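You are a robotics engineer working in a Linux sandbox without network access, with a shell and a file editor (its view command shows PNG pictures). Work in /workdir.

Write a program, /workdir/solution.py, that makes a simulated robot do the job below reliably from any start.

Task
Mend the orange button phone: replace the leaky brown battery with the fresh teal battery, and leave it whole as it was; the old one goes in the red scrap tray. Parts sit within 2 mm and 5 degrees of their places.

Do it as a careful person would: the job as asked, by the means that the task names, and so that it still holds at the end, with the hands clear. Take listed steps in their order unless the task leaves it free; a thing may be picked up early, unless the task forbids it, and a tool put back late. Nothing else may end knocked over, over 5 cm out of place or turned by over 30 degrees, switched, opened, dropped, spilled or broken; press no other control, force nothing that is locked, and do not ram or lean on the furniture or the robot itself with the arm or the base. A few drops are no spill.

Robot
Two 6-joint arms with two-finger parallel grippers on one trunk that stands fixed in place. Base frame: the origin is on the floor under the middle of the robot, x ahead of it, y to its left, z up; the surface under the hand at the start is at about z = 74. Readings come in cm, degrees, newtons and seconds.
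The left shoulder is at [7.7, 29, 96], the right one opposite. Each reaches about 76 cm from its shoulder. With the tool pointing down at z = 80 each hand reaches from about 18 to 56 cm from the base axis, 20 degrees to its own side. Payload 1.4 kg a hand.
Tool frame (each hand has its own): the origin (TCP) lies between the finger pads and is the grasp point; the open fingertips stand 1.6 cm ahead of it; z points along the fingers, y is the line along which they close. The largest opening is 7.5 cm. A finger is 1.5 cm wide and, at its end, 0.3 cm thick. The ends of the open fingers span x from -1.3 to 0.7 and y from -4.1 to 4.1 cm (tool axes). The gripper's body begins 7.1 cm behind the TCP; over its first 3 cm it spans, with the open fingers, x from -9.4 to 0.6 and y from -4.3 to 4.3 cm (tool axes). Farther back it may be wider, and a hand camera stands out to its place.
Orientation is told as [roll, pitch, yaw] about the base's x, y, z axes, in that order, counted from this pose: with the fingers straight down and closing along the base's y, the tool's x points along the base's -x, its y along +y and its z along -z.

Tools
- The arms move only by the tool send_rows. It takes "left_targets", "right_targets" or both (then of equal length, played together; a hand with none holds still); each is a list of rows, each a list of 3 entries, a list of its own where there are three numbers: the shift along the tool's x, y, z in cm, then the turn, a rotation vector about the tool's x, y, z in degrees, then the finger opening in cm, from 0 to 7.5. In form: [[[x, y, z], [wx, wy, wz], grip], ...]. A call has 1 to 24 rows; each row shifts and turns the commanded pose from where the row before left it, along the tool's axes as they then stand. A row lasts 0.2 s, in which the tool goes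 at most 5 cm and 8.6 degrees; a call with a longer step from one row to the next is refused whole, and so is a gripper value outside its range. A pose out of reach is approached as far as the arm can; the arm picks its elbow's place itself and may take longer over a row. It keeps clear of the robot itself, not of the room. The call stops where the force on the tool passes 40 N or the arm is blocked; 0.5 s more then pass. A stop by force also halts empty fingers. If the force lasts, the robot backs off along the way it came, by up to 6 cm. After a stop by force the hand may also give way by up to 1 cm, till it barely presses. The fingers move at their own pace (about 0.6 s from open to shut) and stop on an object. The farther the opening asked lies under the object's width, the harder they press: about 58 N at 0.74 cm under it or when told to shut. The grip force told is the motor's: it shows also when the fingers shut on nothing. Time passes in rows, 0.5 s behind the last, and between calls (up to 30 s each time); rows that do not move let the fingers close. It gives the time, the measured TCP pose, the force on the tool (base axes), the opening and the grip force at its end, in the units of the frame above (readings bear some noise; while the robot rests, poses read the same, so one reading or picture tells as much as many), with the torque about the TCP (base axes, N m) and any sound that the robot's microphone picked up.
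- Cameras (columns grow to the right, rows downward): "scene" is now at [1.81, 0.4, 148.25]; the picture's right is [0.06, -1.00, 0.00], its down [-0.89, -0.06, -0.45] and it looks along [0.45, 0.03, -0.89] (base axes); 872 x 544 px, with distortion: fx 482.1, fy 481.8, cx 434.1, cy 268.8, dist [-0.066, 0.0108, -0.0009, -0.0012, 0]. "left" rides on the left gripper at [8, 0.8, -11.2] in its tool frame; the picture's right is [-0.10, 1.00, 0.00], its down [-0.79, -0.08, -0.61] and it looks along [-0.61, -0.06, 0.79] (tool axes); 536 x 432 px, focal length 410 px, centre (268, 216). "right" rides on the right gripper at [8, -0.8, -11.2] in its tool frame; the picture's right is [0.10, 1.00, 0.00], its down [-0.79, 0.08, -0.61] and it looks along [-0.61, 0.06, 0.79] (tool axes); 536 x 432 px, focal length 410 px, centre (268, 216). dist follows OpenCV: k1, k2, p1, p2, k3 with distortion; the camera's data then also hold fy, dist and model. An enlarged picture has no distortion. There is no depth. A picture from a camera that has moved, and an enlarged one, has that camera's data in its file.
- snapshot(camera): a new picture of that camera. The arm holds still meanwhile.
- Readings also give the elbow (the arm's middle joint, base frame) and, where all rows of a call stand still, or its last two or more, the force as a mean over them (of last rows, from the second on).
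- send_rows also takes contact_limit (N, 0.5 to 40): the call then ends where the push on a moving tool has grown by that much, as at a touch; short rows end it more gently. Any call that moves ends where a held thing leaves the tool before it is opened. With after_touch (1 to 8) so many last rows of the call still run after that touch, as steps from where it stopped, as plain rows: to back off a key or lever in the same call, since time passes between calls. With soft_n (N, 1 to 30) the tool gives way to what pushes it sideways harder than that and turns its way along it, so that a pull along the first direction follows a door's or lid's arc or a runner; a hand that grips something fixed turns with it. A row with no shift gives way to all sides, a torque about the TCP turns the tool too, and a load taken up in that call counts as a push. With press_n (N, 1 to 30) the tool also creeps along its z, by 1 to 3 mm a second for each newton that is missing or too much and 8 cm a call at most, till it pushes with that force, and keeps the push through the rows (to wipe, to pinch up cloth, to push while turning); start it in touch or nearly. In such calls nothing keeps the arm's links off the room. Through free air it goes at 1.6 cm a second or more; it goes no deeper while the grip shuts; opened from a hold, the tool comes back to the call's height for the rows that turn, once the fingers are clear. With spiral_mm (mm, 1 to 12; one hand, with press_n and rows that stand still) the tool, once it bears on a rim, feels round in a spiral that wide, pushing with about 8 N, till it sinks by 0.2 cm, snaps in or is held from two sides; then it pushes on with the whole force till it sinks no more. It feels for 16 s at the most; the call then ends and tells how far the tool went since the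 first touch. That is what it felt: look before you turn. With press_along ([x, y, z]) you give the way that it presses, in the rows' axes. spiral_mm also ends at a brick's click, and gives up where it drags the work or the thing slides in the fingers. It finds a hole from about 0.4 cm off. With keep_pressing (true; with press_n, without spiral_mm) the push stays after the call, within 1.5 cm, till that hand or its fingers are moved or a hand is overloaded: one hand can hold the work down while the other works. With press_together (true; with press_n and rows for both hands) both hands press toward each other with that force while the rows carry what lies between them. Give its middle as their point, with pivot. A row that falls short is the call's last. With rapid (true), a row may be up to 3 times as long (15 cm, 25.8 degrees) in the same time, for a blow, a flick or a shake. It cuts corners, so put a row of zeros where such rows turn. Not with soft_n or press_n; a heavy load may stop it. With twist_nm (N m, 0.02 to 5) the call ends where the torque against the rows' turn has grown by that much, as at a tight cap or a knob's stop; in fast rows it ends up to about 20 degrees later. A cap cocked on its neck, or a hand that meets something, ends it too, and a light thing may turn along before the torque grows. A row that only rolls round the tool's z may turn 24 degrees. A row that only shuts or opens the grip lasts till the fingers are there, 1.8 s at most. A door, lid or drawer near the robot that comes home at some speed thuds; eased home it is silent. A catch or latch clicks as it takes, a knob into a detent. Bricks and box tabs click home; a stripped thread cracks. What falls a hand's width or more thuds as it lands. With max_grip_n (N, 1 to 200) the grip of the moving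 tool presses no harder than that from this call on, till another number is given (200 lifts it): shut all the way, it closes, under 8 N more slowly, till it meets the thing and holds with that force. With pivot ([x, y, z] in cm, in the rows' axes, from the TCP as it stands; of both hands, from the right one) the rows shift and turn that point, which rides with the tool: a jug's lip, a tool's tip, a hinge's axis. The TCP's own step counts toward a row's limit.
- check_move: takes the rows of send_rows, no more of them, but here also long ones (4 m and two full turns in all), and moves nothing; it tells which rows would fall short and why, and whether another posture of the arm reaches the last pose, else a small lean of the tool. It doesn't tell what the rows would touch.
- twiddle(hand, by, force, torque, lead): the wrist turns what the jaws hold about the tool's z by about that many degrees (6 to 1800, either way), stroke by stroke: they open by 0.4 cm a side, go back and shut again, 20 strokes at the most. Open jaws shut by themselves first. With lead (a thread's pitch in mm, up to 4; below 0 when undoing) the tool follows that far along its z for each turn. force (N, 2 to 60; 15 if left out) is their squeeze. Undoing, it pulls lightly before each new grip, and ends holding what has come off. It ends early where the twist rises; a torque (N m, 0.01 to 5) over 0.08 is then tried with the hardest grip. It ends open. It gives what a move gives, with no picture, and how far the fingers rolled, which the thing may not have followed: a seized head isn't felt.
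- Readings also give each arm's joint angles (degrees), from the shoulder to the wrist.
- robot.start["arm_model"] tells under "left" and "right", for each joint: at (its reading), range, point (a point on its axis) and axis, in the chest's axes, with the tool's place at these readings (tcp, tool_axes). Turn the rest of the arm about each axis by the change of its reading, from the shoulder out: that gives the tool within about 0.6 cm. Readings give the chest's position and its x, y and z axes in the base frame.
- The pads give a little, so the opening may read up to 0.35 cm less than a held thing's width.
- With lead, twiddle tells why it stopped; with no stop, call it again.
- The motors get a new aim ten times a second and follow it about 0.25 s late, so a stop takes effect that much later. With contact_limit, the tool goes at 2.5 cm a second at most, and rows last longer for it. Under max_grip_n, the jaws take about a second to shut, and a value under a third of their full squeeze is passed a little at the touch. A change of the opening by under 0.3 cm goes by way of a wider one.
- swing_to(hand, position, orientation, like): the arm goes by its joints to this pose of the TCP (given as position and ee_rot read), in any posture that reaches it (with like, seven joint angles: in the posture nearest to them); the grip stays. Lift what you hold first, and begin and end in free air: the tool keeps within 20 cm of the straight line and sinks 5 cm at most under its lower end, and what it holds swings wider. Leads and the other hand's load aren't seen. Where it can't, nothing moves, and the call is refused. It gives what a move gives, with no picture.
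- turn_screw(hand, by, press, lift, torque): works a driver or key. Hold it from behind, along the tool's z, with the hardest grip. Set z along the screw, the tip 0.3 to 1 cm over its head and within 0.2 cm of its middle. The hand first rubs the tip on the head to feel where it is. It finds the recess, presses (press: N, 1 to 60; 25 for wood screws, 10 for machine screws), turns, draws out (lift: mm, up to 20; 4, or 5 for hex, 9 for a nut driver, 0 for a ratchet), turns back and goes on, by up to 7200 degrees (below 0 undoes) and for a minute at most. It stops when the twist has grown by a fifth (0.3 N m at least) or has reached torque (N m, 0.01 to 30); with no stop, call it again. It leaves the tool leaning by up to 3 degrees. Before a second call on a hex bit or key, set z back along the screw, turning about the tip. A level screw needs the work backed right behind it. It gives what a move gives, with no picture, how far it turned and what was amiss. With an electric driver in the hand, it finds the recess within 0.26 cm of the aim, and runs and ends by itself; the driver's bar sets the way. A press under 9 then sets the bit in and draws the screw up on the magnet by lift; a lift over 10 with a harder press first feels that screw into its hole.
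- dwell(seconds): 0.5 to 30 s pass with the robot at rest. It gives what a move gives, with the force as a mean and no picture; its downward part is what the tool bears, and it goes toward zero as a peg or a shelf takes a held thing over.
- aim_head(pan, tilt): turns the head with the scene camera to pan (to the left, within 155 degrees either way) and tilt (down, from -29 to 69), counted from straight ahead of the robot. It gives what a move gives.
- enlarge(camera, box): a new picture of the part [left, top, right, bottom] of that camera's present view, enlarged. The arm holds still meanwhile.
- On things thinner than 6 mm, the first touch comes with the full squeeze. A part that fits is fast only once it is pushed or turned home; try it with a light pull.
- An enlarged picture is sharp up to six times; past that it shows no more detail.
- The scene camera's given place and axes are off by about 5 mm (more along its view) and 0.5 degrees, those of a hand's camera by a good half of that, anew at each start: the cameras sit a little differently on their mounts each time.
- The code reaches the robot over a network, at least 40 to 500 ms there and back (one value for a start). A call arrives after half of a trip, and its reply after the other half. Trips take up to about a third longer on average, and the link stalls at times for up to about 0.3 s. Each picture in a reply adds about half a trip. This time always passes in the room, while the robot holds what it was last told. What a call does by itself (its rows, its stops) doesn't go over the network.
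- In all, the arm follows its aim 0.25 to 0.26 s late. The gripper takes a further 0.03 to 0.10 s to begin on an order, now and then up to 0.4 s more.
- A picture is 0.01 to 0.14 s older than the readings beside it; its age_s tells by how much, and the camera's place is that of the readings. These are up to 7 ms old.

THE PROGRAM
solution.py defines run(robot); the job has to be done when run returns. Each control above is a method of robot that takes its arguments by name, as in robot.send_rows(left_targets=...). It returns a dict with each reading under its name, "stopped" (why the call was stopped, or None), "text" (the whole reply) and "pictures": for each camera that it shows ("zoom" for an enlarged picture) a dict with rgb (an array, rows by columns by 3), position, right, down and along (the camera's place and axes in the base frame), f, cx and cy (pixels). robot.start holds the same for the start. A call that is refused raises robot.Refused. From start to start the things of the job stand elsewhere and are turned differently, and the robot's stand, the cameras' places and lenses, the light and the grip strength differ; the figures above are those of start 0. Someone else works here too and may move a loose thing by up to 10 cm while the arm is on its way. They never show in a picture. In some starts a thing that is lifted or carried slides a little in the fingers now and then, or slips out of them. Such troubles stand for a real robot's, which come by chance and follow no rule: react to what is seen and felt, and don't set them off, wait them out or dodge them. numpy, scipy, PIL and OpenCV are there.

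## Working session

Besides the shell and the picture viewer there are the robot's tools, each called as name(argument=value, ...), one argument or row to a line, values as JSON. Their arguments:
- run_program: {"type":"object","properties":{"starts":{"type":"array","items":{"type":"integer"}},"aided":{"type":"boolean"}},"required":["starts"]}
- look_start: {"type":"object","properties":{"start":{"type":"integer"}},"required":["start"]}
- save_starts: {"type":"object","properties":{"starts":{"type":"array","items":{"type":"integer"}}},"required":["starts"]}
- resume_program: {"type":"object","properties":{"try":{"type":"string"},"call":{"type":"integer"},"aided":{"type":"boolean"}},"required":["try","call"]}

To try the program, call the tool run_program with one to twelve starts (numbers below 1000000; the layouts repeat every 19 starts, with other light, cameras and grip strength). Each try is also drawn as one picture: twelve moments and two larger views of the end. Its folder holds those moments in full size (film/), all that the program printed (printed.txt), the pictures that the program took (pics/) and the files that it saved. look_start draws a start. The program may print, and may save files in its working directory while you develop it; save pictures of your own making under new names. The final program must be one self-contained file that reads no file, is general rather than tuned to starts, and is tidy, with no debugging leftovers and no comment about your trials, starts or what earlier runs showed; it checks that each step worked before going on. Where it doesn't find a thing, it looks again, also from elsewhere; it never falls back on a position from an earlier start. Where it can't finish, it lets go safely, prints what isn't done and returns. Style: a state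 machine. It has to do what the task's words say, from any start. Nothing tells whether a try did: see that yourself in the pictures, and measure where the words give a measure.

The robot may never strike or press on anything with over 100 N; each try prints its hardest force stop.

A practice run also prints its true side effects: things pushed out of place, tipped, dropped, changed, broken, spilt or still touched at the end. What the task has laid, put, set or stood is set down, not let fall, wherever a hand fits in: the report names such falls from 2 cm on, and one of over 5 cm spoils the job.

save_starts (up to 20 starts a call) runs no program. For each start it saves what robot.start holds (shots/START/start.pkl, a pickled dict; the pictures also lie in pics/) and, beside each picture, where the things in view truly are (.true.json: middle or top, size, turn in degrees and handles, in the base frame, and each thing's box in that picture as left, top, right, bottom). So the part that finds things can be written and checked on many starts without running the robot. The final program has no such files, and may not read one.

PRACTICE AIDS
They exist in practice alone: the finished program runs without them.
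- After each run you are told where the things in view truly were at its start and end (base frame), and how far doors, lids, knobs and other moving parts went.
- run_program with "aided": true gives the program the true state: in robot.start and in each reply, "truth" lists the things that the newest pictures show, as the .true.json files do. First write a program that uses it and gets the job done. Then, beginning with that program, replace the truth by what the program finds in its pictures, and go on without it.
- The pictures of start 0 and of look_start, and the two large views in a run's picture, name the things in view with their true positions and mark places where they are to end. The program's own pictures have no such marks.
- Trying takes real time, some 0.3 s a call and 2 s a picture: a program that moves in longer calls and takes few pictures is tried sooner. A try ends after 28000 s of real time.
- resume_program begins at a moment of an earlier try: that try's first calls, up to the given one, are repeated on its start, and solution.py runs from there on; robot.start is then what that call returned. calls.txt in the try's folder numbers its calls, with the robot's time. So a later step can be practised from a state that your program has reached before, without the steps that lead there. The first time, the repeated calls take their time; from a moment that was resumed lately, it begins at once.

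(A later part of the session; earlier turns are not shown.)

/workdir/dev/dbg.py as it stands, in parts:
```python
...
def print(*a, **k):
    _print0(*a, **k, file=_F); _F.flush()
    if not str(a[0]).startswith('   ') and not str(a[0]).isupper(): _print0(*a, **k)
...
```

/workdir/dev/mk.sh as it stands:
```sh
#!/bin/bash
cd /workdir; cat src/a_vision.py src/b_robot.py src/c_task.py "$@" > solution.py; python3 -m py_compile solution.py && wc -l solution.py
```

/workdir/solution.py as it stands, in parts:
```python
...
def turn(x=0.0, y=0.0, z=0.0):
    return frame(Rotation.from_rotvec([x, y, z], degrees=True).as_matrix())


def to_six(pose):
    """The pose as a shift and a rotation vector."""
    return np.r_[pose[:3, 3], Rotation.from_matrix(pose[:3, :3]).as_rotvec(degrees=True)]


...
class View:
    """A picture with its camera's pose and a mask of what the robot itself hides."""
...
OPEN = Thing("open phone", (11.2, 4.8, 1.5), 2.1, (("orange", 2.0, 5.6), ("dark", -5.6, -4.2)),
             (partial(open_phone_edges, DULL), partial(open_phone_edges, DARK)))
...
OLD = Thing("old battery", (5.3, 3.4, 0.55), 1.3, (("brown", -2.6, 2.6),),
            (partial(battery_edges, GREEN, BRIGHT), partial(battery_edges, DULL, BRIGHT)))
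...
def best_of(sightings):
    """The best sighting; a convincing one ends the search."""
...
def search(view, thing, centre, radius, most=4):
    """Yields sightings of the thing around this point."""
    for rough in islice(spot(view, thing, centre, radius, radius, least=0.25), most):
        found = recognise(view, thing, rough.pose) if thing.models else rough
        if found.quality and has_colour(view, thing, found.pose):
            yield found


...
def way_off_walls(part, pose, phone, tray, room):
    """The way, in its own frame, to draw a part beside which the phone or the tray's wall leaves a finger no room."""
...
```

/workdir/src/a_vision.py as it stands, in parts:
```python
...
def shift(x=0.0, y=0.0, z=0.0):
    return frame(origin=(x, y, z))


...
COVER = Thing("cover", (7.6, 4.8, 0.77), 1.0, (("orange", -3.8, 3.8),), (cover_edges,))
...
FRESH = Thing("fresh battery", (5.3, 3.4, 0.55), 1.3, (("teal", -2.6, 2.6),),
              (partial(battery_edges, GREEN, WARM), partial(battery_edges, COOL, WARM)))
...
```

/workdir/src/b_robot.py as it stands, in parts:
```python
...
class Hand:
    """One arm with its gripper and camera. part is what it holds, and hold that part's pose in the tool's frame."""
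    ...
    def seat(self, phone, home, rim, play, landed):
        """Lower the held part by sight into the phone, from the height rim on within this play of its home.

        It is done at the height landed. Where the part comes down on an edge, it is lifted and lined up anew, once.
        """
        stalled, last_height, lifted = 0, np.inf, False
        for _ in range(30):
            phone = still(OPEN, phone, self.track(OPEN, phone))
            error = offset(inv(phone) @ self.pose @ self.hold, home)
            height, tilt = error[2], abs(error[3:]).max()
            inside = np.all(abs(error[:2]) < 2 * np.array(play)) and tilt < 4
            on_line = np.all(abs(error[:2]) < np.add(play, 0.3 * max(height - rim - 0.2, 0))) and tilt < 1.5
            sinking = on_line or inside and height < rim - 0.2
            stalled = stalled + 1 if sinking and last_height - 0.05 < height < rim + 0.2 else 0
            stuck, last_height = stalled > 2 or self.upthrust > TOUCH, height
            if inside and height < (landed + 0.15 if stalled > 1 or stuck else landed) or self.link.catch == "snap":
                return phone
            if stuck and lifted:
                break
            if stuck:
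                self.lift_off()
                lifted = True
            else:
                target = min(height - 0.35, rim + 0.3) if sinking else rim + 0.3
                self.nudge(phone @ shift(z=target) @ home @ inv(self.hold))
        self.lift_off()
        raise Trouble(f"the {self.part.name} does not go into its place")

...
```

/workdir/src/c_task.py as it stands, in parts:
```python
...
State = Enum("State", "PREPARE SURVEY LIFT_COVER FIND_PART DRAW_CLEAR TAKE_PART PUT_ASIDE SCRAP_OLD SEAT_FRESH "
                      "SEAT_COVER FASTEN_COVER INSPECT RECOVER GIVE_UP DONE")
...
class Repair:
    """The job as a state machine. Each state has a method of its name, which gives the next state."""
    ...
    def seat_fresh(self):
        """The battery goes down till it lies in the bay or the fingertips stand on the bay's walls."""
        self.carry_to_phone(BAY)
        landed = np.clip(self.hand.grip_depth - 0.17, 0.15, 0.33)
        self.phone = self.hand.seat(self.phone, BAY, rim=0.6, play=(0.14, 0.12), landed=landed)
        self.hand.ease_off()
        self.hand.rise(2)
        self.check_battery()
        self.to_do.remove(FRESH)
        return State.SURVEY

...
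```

View /workdir/v/m.jpg

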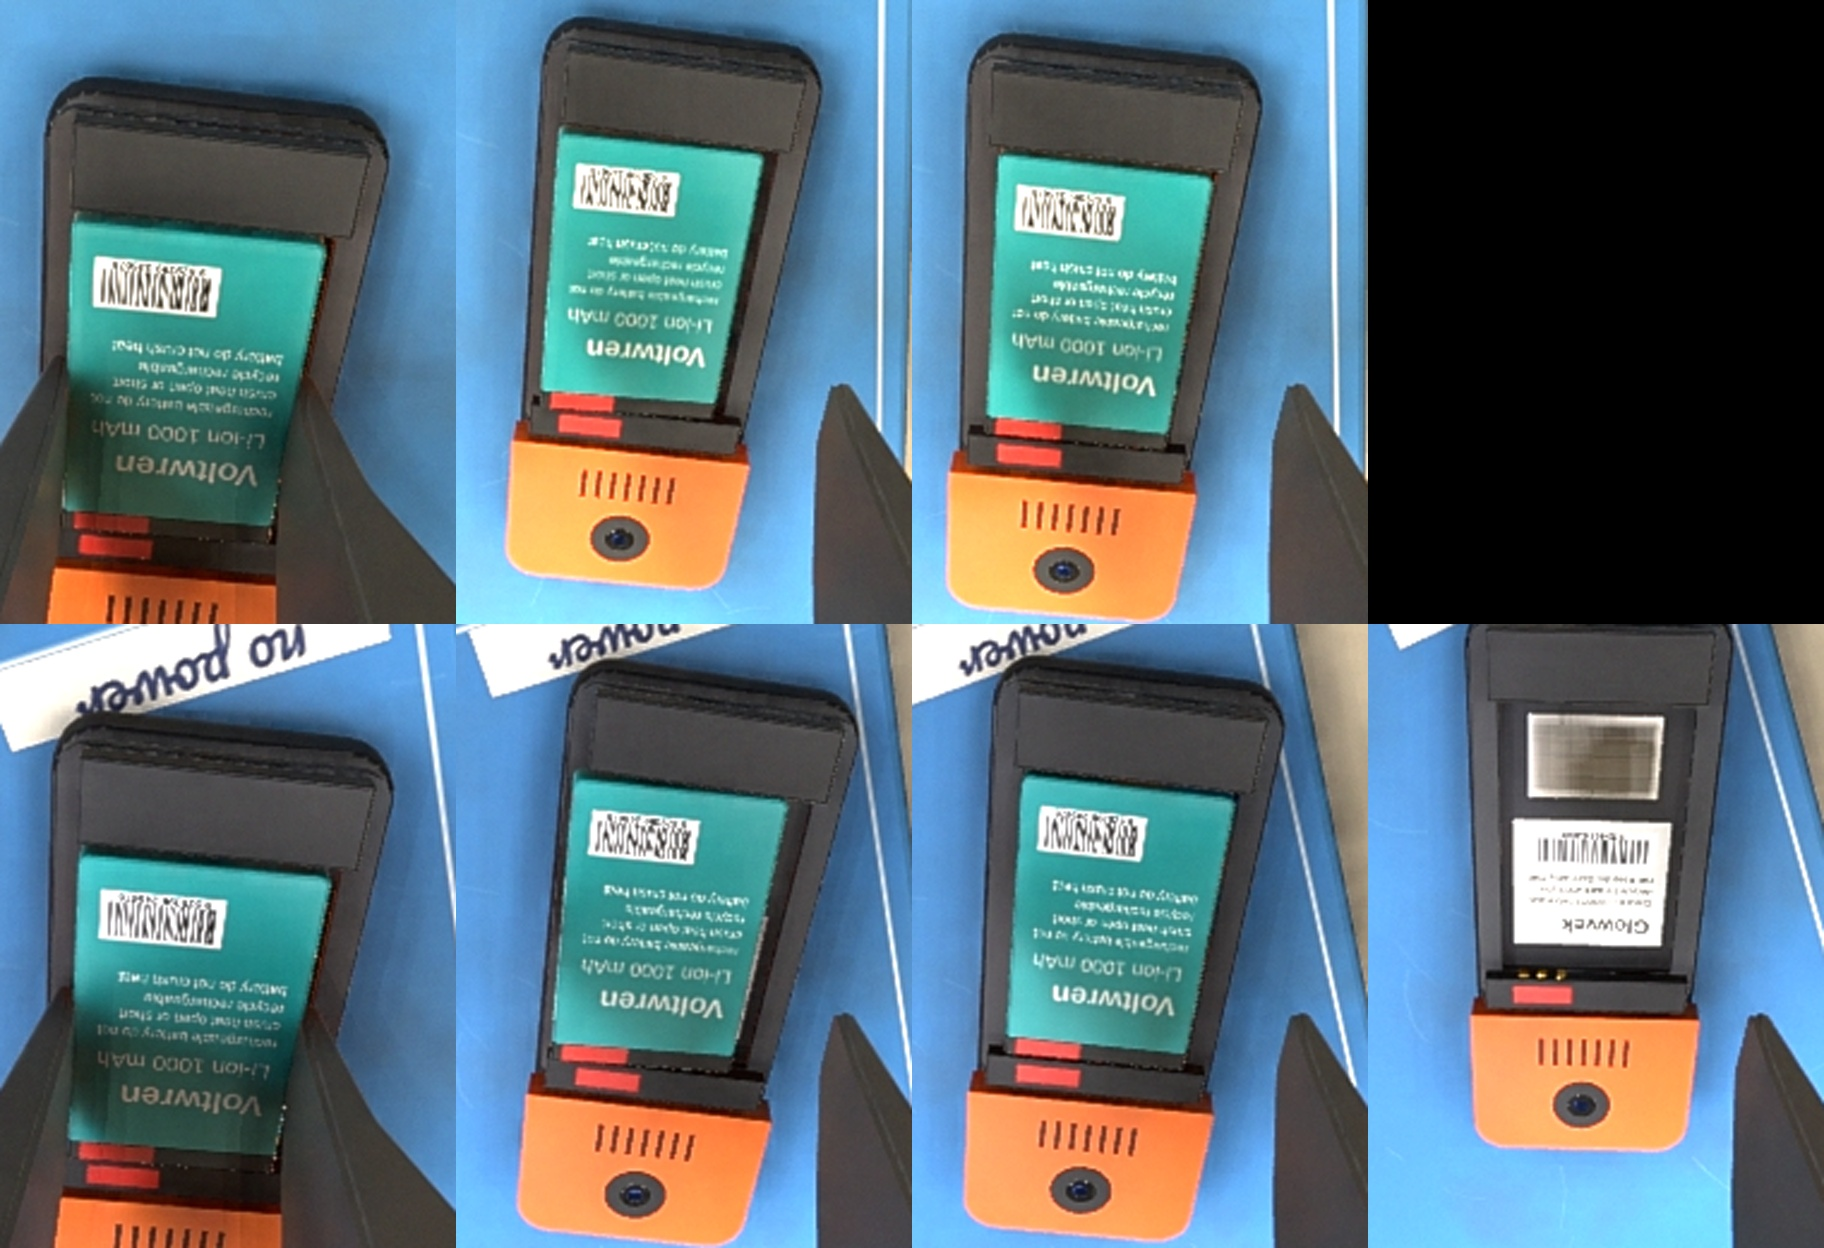

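```bash
cd /workdir && python3 - <<'E'
import glob,re,numpy as np
np.set_printoptions(precision=2,suppress=True,linewidth=160)
rows=[]
for f in sorted(glob.glob('runs/0[4-7]*/log.txt')):
    seq=[]
    for l in open(f):
        m=re.match(r'\s+ERR \[(.*)\] (\S+)',l)
        if l.startswith('SEAT_FRESH'): seq=[]
        if not m: continue
        e=np.array(m[1].split(),float)
        if m[2].startswith('seat<seat_fresh'): seq.append(e)
        if m[2].startswith('check_battery<seat_fresh') and seq: rows.append((f.split('/')[1],len(seq),seq[-1],e))
print(len(rows))
y=np.array([abs(r[2][1]) for r in rows]); print(np.histogram(y,np.arange(0,0.26,0.02)-.001))
for r in rows:
    if abs(r[2][1])>0.085 or abs(r[3][1])>0.09: print(*r)
print(np.percentile([abs(r[2][0]) for r in rows],[50,90,99]), np.percentile([r[2][2] for r in rows],[1,10,50,90,99]))
E
```

```text
190
(array([37, 56, 59, 17, 12,  5,  2,  2,  0,  0,  0,  0]), array([-0.  ,  0.02,  0.04,  0.06,  0.08,  0.1 ,  0.12,  0.14,  0.16,  0.18,  0.2 ,  0.22,  0.24]))
040_start116 5 [ 0.    0.15  0.13  0.36 -0.12  0.04] [ 0.03 -0.04 -0.06  0.06 -0.02 -0.14]
041_start131 6 [-0.06 -0.1   0.18 -0.38  0.14 -0.03] [-0.03  0.03 -0.05 -0.02 -0.16 -0.3 ]
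049_start157 9 [-0.07 -0.1   0.14  0.16  0.08 -0.08] [-0.01  0.   -0.07 -0.09 -0.25 -0.28]
051_start171 5 [-0.09 -0.14  0.18 -0.35 -0.   -0.09] [-0.07 -0.05 -0.02  0.06 -0.15 -0.07]
054_start199 5 [-0.08 -0.12  0.15 -0.42  0.42  0.11] [-0.07 -0.05 -0.01  0.   -0.2  -0.05]
055_start201 5 [ 0.02  0.09  0.25  0.19 -0.05  0.01] [-0.06 -0.05 -0.02 -0.04 -0.15 -0.02]
056_start210 6 [-0.05 -0.09  0.11 -0.21  0.08 -0.  ] [-0.03 -0.01 -0.02  0.05 -0.12 -0.03]
056_start214 5 [ 0.04  0.1   0.1   0.14 -0.32 -0.05] [ 0.06 -0.01 -0.06  0.04 -0.06  0.07]
056_start216 5 [-0.01  0.09  0.19  0.26 -0.27  0.07] [-0.05  0.02  0.    0.04 -0.24  0.1 ]
058_start231 5 [-0.01  0.1   0.11  0.1  -0.2  -0.02] [-0.02  0.01 -0.09 -0.1  -0.24  0.39]
062_start6008 5 [ 0.   -0.12  0.22 -0.24  0.07 -0.13] [-0.03  0.05 -0.04 -0.04 -0.09 -0.66]
062_start6009 6 [-0.01  0.05  0.29  0.08 -0.05  0.  ] [ 0.06 -0.17  0.01 -0.4  -0.25 -1.29]
063_start6015 5 [ 0.01 -0.1   0.15 -0.24 -0.1   0.19] [ 0.02  0.05 -0.03  0.08 -0.06 -0.02]
065_start6028 6 [-0.   -0.09  0.09  0.08 -0.15  0.02] [ 0.01 -0.04 -0.08  0.02 -0.2   0.27]
[0.03 0.06 0.1 ] [-0.05  0.01  0.11  0.25  0.32]
```

```bash
cd /workdir && python3 - <<'E'
import sys; sys.path.insert(0,'dev'); from ed import Ed
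with Ed('src/b_robot.py') as e:
    e.rep('''            if inside and height < (landed + 0.15 if stalled > 1 or stuck else landed) or self.link.catch == "snap":
''','''            down = height < landed + 0.15 if stalled > 1 or stuck else height < landed and abs(error[1]) < play[1]
            if inside and down or self.link.catch == "snap":
''')
with Ed('src/c_task.py') as e:
    e.rep('play=(0.14, 0.12)','play=(0.14, 0.105)')
E
cat > dev/side.py <<'E'

_nudge0 = Hand.nudge; _DONE = []
def _nudge(self, goal):
    f = _sys._getframe(1)
    if f.f_code.co_name == 'seat' and self.part is FRESH and f.f_locals['target'] < 0.55 and not _DONE:
        if f.f_locals['target'] < 0.15: _DONE.append(1)
        s = 0.16 * (1 if int(self.link.robot.start['left_position'][0] * 100) % 2 else -1)
        goal = shift(*(f.f_locals['phone'][:3, 1] * s)) @ goal; print('   INJECT', s)
    _nudge0(self, goal)
Hand.nudge = _nudge
def _fp(self, _f0=Repair.find_part):
    return State.DONE if self.to_do == [COVER] else _f0(self)
Repair.find_part = _fp
E
dev/mk.sh dev/dbg.py dev/side.py
```

```text
1538 solution.py
```

run_program(
  starts=[8001,8022,8004,8010,8013,8019],
  aided=true,
)

```text
start 8001: the program ran to its end; ended at 222 s after 178 calls; force stops 0; side effects: none; picture: runs/071_start8001/film.png
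truly, at the start (base frame, cm): orange button phone middle [42.8, -2.8, 75.3], turned -113.0 degrees; fresh teal battery middle [46.6, -13.8, 75.6], turned -98.0 degrees; orange battery cover middle [41.2, -2.1, 75.7], turned -113.0 degrees; scrap top [56.4, 14.7, 74.4], turned -77.0 degrees; blue repair pad middle [44.5, -7.2, 74.6], turned -98.0 degrees; red scrap tray middle [56.4, 14.7, 75.5], turned -77.0 degrees
truly, at the end (base frame, cm): orange button phone middle [42.5, -2.0, 75.3], turned -113.0 degrees; fresh teal battery middle [41.2, -1.5, 75.6], turned -113.0 degrees; orange battery cover middle [43.7, 9.7, 74.4], turned -113.0 degrees; leaky brown battery middle [57.2, 14.7, 74.7], turned -92.0 degrees; scrap top [56.4, 14.7, 74.4], turned -77.0 degrees; blue repair pad middle [44.5, -7.2, 74.6], turned -98.0 degrees; red scrap tray middle [56.4, 14.7, 75.5], turned -77.0 degrees
pictures 67

start 8022: the program ran to its end; ended at 226 s after 158 calls; force stops 0; side effects: none; picture: runs/071_start8022/film.png
truly, at the start (base frame, cm): orange button phone middle [38.1, -7.1, 75.3], turned -136.0 degrees; fresh teal battery middle [38.9, -19.4, 75.6], turned -118.0 degrees; orange battery cover middle [36.8, -5.9, 75.7], turned -136.0 degrees; scrap top [45.0, 19.9, 74.4], turned -127.0 degrees; red scrap tray middle [45.0, 19.9, 75.5], turned -127.0 degrees; blue repair pad middle [39.1, -12.5, 74.6], turned -118.0 degrees; battery leaflet middle [69.5, -14.0, 87.3], turned -92.0 degrees
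truly, at the end (base frame, cm): orange button phone middle [38.0, -6.1, 75.3], turned -142.0 degrees; fresh teal battery middle [37.1, -5.0, 75.6], turned -142.0 degrees; orange battery cover middle [45.4, 3.1, 74.4], turned -136.0 degrees; leaky brown battery middle [45.0, 19.4, 74.7], turned -87.0 degrees; scrap top [45.0, 19.9, 74.4], turned -127.0 degrees; red scrap tray middle [45.0, 19.9, 75.5], turned -127.0 degrees; blue repair pad middle [39.1, -12.5, 74.6], turned -118.0 degrees
pictures 60

start 8004: the program ran to its end; ended at 210 s after 173 calls; force stops 0; side effects: none; picture: runs/071_start8004/film.png
truly, at the start (base frame, cm): orange button phone middle [42.8, -4.7, 75.3], turned -71.0 degrees; fresh teal battery middle [47.5, -12.9, 75.6], turned -59.0 degrees; orange battery cover middle [41.1, -5.3, 75.7], turned -71.0 degrees; scrap top [48.6, 25.4, 74.4], turned -63.0 degrees; blue repair pad middle [41.7, -9.1, 74.6], turned -59.0 degrees; red scrap tray middle [48.6, 25.4, 75.5], turned -63.0 degrees
truly, at the end (base frame, cm): orange button phone middle [42.6, -4.7, 75.3], turned -66.0 degrees; fresh teal battery middle [41.3, -5.3, 75.6], turned -67.0 degrees; orange battery cover middle [33.8, 6.5, 74.4], turned -71.0 degrees; leaky brown battery middle [49.3, 24.8, 74.7], turned -91.0 degrees; scrap top [48.6, 25.4, 74.4], turned -63.0 degrees; red scrap tray middle [48.6, 25.4, 75.5], turned -63.0 degrees; blue repair pad middle [41.8, -9.1, 74.6], turned -59.0 degrees
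pictures 65

start 8010: the program ran to its end; ended at 198 s after 171 calls; force stops 0; side effects: none; picture: runs/071_start8010/film.png
truly, at the start (base frame, cm): orange button phone middle [42.0, -8.7, 75.3], turned -114.0 degrees; fresh teal battery middle [41.6, -16.2, 75.6], turned -105.0 degrees; orange battery cover middle [40.4, -8.0, 75.7], turned -114.0 degrees; blue repair pad middle [40.3, -9.5, 74.6], turned -105.0 degrees; red scrap tray middle [40.6, 16.3, 75.5], turned -84.0 degrees; battery leaflet middle [66.7, -10.3, 87.3], turned -92.0 degrees
truly, at the end (base frame, cm): orange button phone middle [41.8, -8.5, 75.3], turned -114.0 degrees; fresh teal battery middle [40.5, -7.9, 75.6], turned -114.0 degrees; orange battery cover middle [45.4, 4.9, 74.4], turned -114.0 degrees; leaky brown battery middle [41.3, 16.2, 74.7], turned -87.0 degrees; scrap top [40.6, 16.3, 74.4], turned -84.0 degrees; red scrap tray middle [40.6, 16.3, 75.5], turned -84.0 degrees; blue repair pad middle [40.3, -9.4, 74.6], turned -105.0 degrees
pictures 65

start 8013: the program ran to its end; ended at 208 s after 163 calls; force stops 0; side effects: none; picture: runs/071_start8013/film.png
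truly, at the start (base frame, cm): orange button phone middle [34.5, -15.7, 75.3], turned -84.0 degrees; fresh teal battery middle [39.6, -26.2, 75.6], turned -98.0 degrees; orange battery cover middle [32.8, -15.9, 75.7], turned -84.0 degrees; scrap top [35.6, 10.1, 74.4], turned -84.0 degrees; red scrap tray middle [35.6, 10.1, 75.5], turned -84.0 degrees; blue repair pad middle [37.5, -19.6, 74.6], turned -98.0 degrees; battery leaflet middle [62.9, -25.4, 87.3], turned -88.0 degrees
truly, at the end (base frame, cm): orange button phone middle [34.2, -15.3, 75.3], turned -83.0 degrees; fresh teal battery middle [32.7, -15.5, 75.6], turned -83.0 degrees; orange battery cover middle [38.4, -3.3, 74.4], turned -83.0 degrees; leaky brown battery middle [36.4, 10.0, 74.7], turned -136.0 degrees; scrap top [35.6, 10.1, 74.4], turned -84.0 degrees; blue repair pad middle [37.5, -19.7, 74.6], turned -98.0 degrees; red scrap tray middle [35.6, 10.1, 75.5], turned -84.0 degrees; battery leaflet middle [62.9, -25.4, 87.3], turned -88.0 degrees
pictures 61

start 8019: the program ran to its end; ended at 197 s after 186 calls; force stops 0; side effects: none; picture: runs/071_start8019/film.png
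truly, at the start (base frame, cm): orange button phone middle [37.1, -4.2, 75.3], turned -127.0 degrees; fresh teal battery middle [37.8, -16.9, 75.6], turned -115.0 degrees; orange battery cover middle [35.7, -3.2, 75.7], turned -127.0 degrees; scrap top [27.7, 19.2, 74.4], turned -91.0 degrees; blue repair pad middle [37.7, -10.0, 74.6], turned -115.0 degrees; red scrap tray middle [27.7, 19.2, 75.5], turned -91.0 degrees
truly, at the end (base frame, cm): orange button phone middle [36.8, -3.8, 75.3], turned -127.0 degrees; fresh teal battery middle [35.7, -2.9, 75.6], turned -127.0 degrees; orange battery cover middle [41.9, 6.7, 74.4], turned -127.0 degrees; leaky brown battery middle [28.0, 19.3, 74.7], turned -114.0 degrees; scrap top [27.7, 19.2, 74.4], turned -91.0 degrees; red scrap tray middle [27.7, 19.2, 75.5], turned -91.0 degrees; blue repair pad middle [37.7, -10.0, 74.6], turned -115.0 degrees
pictures 74
```

```bash
cd /workdir; for r in runs/071_*; do echo == $r; awk '/^SEAT_FRESH/{p=1} p' $r/log.txt | grep -E "INJECT|\] seat<seat_fresh|ERR.*check_battery|trouble|TRUE orange button|lift_off<seat" | grep -v follow | cut -c1-110; done
```

```text
== runs/071_start8001
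   ERR [-0.48 -0.02  1.63 -0.46  1.15  0.33] seat<seat_fresh<step
   ERR [-0.1   0.05  0.81 -0.11  0.    0.16] seat<seat_fresh<step
   INJECT 0.16
   ERR [0.02 0.19 0.5  0.27 0.12 0.09] seat<seat_fresh<step
   ERR [ 0.08 -0.04  0.85 -0.37 -0.02 -0.22] seat<seat_fresh<step
   INJECT 0.16
   ERR [ 0.07  0.06  0.57  0.02 -0.13 -0.06] seat<seat_fresh<step
   INJECT 0.16
   ERR [ 0.04  0.19  0.2   0.18  0.09 -0.07] seat<seat_fresh<step
   INJECT 0.16
   ERR [ 0.04  0.2   0.17  0.45 -0.09 -0.08] seat<seat_fresh<step
   ERR [ 0.04  0.21  0.17  0.4  -0.15  0.04] seat<seat_fresh<step
        TRUE orange button phone [42.5, -2.0, 75.3] -23.0 0 [74.6, 76.1]
   ERR [ 0.01 -0.04 -0.05  0.04 -0.05 -0.08] check_battery<seat_fresh<step
== runs/071_start8004
   ERR [-0.03  0.03  2.15  0.09  0.06  0.15] seat<seat_fresh<step
   ERR [-0.08  0.04  1.11  0.18  0.2   0.2 ] seat<seat_fresh<step
   ERR [-0.17  0.03  0.77  0.16  0.66  0.25] seat<seat_fresh<step
   ERR [-0.11 -0.01  0.75 -0.16 -0.2  -0.29] seat<seat_fresh<step
   INJECT 0.16
   ERR [ 0.03  0.09  0.49 -0.15 -0.21 -0.08] seat<seat_fresh<step
   INJECT 0.16
        TRUE orange button phone [42.6, -5.0, 75.3] 24.0 0 [74.6, 76.1]
   ERR [-0.01  0.17  0.3   0.2  -0.17  0.08] seat<seat_fresh<step
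        TRUE orange button phone [42.7, -4.9, 75.3] 24.0 0 [74.6, 76.1]
   ERR [-0.01  0.17  0.3   0.18  0.03  0.08] seat<seat_fresh<step
   ERR [-0.01  0.16  0.27  0.3  -0.16  0.11] seat<seat_fresh<step
        TRUE orange button phone [42.6, -4.7, 75.3] 24.0 0 [74.6, 76.1]
   ERR [ 0.   -0.02 -0.05  0.06 -0.21 -0.68] check_battery<seat_fresh<step
== runs/071_start8010
   ERR [-0.07  0.02  2.28  0.09 -0.37  0.55] seat<seat_fresh<step
   ERR [-0.17 -0.03  0.94 -0.5   0.38  0.07] seat<seat_fresh<step
   ERR [-0.04  0.18  0.62  0.23  0.09  0.08] seat<seat_fresh<step
   ERR [-0.06 -0.03  0.68 -0.13  0.22  0.16] seat<seat_fresh<step
   INJECT 0.16
   ERR [ 0.1   0.16  0.59  0.18 -0.23 -0.22] seat<seat_fresh<step
   ERR [-0.09  0.01  0.7  -0.11  0.32 -0.14] seat<seat_fresh<step
   INJECT 0.16
   ERR [ 0.01  0.05  0.44  0.13 -0.13  0.01] seat<seat_fresh<step
   INJECT 0.16
        TRUE orange button phone [41.8, -8.5, 75.3] -24.0 0 [74.6, 76.1]
   ERR [0.02 0.1  0.2  0.03 0.04 0.05] seat<seat_fresh<step
   ERR [ 0.02  0.01 -0.03  0.13 -0.07 -0.13] check_battery<seat_fresh<step
== runs/071_start8013
   ERR [ 0.03  0.17  2.18 -0.24 -0.32  0.26] seat<seat_fresh<step
   ERR [-0.13  0.18  0.84 -0.21  0.46  0.34] seat<seat_fresh<step
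   ERR [ 0.    0.1   0.94  0.01 -0.11 -0.18] seat<seat_fresh<step
   ERR [-0.04 -0.    0.55 -0.05 -0.03 -0.12] seat<seat_fresh<step
   INJECT 0.16
        TRUE orange button phone [34.2, -15.6, 75.3] 6.0 0 [74.6, 76.1]
   ERR [ 0.03  0.12  0.24  0.04  0.11 -0.2 ] seat<seat_fresh<step
   INJECT 0.16
        TRUE orange button phone [34.2, -15.5, 75.3] 6.0 0 [74.6, 76.1]
   ERR [ 0.05  0.08  0.05  0.04 -0.09 -0.17] seat<seat_fresh<step
        TRUE orange button phone [34.2, -15.3, 75.3] 7.0 0 [74.6, 76.1]
   ERR [ 0.03 -0.05 -0.05  0.04 -0.06 -0.12] check_battery<seat_fresh<step
== runs/071_start8019
   ERR [-0.13 -0.15  2.31  0.19  0.57  0.55] seat<seat_fresh<step
   ERR [-0.15  0.05  1.11 -0.06  0.24 -0.19] seat<seat_fresh<step
   ERR [-0.14  0.1   0.78 -0.08  0.23 -0.19] seat<seat_fresh<step
   ERR [-0.05  0.02  0.72 -0.17 -0.22  0.2 ] seat<seat_fresh<step
   INJECT -0.16
   ERR [-0.08 -0.11  0.42 -0.09 -0.12  0.17] seat<seat_fresh<step
   ERR [-0.06 -0.1   0.82  0.14  0.07  0.07] seat<seat_fresh<step
   INJECT -0.16
   ERR [-0.03 -0.07  0.64  0.27 -0.18  0.1 ] seat<seat_fresh<step
   INJECT -0.16
   ERR [-0.06 -0.23  0.18 -0.34  0.2   0.03] seat<seat_fresh<step
   ERR [-0.01 -0.13  0.64 -0.36  0.02 -0.14] seat<seat_fresh<step
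   ERR [ 0.07  0.12  1.05  0.25  0.12 -0.02] seat<seat_fresh<step
   ERR [ 0.15  0.1   0.88  0.24 -0.17 -0.1 ] seat<seat_fresh<step
   INJECT -0.16
   ERR [ 0.   -0.28  0.48 -0.14  0.09 -0.18] seat<seat_fresh<step
   ERR [ 0.03 -0.15  0.7  -0.14  0.13 -0.15] seat<seat_fresh<step
   ERR [ 0.14  0.13  1.04  0.17 -0.11  0.06] seat<seat_fresh<step
   ERR [ 0.06 -0.03  0.7  -0.    0.02  0.01] seat<seat_fresh<step
   INJECT -0.16
   ERR [ 0.02 -0.14  0.33 -0.12 -0.08 -0.01] seat<seat_fresh<step
   INJECT -0.16
   ERR [ 0.03 -0.11  0.16 -0.02 -0.16 -0.01] seat<seat_fresh<step
   ERR [ 0.03 -0.11  0.15 -0.23 -0.07  0.03] seat<seat_fresh<step
   ERR [ 0.03 -0.11  0.14 -0.17 -0.06  0.05] seat<seat_fresh<step
        TRUE orange button phone [36.8, -3.8, 75.3] -37.0 0 [74.6, 76.1]
   ERR [ 0.03 -0.   -0.03  0.07  0.01 -0.22] check_battery<seat_fresh<step
== runs/071_start8022
   ERR [-0.14  0.13  2.45  0.12  0.54  0.24] seat<seat_fresh<step
   ERR [-0.21  0.03  1.02 -0.09  0.48 -0.13] seat<seat_fresh<step
   ERR [-0.13 -0.06  0.73  0.03  0.01  0.15] seat<seat_fresh<step
   INJECT 0.16
   ERR [-0.07  0.24  0.61  0.67 -0.01  0.05] seat<seat_fresh<step
   ERR [-0.1  -0.09  0.8  -0.5   0.01  0.09] seat<seat_fresh<step
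   INJECT 0.16
   ERR [-0.06  0.05  0.41 -0.24  0.06  0.04] seat<seat_fresh<step
   INJECT 0.16
        TRUE orange button phone [37.7, -6.4, 75.3] -50.0 0 [74.6, 76.1]
   ERR [-0.03  0.04  0.13 -0.35  0.12  0.01] seat<seat_fresh<step
        TRUE orange button phone [38.0, -6.1, 75.3] -52.0 0 [74.6, 76.1]
   ERR [-0.01 -0.04 -0.03  0.1   0.03 -0.01] check_battery<seat_fresh<step
```

```bash
cd /workdir && dev/mk.sh && python3 - <<'E'
import json,cv2,numpy as np
from solution import *
np.set_printoptions(precision=2,suppress=True)
def load(f):
    m=json.load(open(f.replace('.png','.json'))); m['rgb']=cv2.imread(f)[...,::-1]; return View(m)
tray=shift(37.7,18.1,75.5)@turn(z=-21)
for n,part in ((119,OLD),(151,OLD),(175,OLD),(199,OLD),(89,FRESH),(248,FRESH),(298,FRESH),(347,FRESH)):
    v=load(f'runs/069_start8021/pics/{n:03d}_zoom.png')
    p=best_of(search(v,OPEN,(38.5,-12.5,76.1),8)); b=best_of(search(v,part,(38,-14,75.3),12))
    print(n,part.name,round(p.quality,2),round(b.quality,2),'in phone frame',to_six(inv(p.pose)@b.pose)[[0,1,5]],[way_off_walls(part,b.pose,p.pose,tray,r) for r in (0.5,1.5)])
E
awk 'length>120' solution.py | wc -l; sed -n '/def seat(/,/def lower/p' solution.py; cp solution.py v/solution_072.py
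```

```text
1444 solution.py
119 old battery 0.99 0.99 in phone frame [ 0.34  4.52 12.  ] [array([ 0.53,  3.96, -0.  ]), array([-0.,  4., -0.])]
151 old battery 0.98 0.99 in phone frame [ 0.29  4.49 11.88] [array([ 0.53,  3.96, -0.  ]), array([-0.,  4., -0.])]
175 old battery 0.81 0.93 in phone frame [ 1.2   3.9  -0.07] [array([-0.01,  4.  , -0.  ]), array([-0.,  4., -0.])]
199 old battery 0.9 0.99 in phone frame [1.38 7.21 0.29] [None, None]
89 fresh battery 0.99 0.98 in phone frame [ 0.23 -5.93  3.87] [None, None]
248 fresh battery 0.92 0.98 in phone frame [-1.04 -4.31  0.4 ] [array([-0.01, -4.  , -0.  ]), array([-0., -4., -0.])]
298 fresh battery 0.98 0.99 in phone frame [-1.11 -6.9  -2.55] [None, None]
347 fresh battery 0.98 0.99 in phone frame [-1.08 -9.49 -6.37] [None, None]
0
    def seat(self, phone, home, rim, play, landed):
        """Lower the held part by sight into the phone, from the height rim on within this play of its home.

        It is done at the height landed. Where the part comes down on an edge, it is lifted and lined up anew, once.
        """
        stalled, last_height, lifted = 0, np.inf, False
        for _ in range(30):
            phone = still(OPEN, phone, self.track(OPEN, phone))
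            error = offset(inv(phone) @ self.pose @ self.hold, home)
            height, tilt = error[2], abs(error[3:]).max()
            inside = np.all(abs(error[:2]) < 2 * np.array(play)) and tilt < 4
            on_line = np.all(abs(error[:2]) < np.add(play, 0.3 * max(height - rim - 0.2, 0))) and tilt < 1.5
            sinking = on_line or inside and height < rim - 0.2
            stalled = stalled + 1 if sinking and last_height - 0.05 < height < rim + 0.2 else 0
            stuck, last_height = stalled > 2 or self.upthrust > TOUCH, height
            down = height < landed + 0.15 if stalled > 1 or stuck else height < landed and abs(error[1]) < play[1]
            if inside and down or self.link.catch == "snap":
                return phone
            if stuck and lifted:
                break
            if stuck:
                self.lift_off()
                lifted = True
            else:
                target = min(height - 0.35, rim + 0.3) if sinking else rim + 0.3
                self.nudge(phone @ shift(z=target) @ home @ inv(self.hold))
        self.lift_off()
        raise Trouble(f"the {self.part.name} does not go into its place")

    def lower(self):
```

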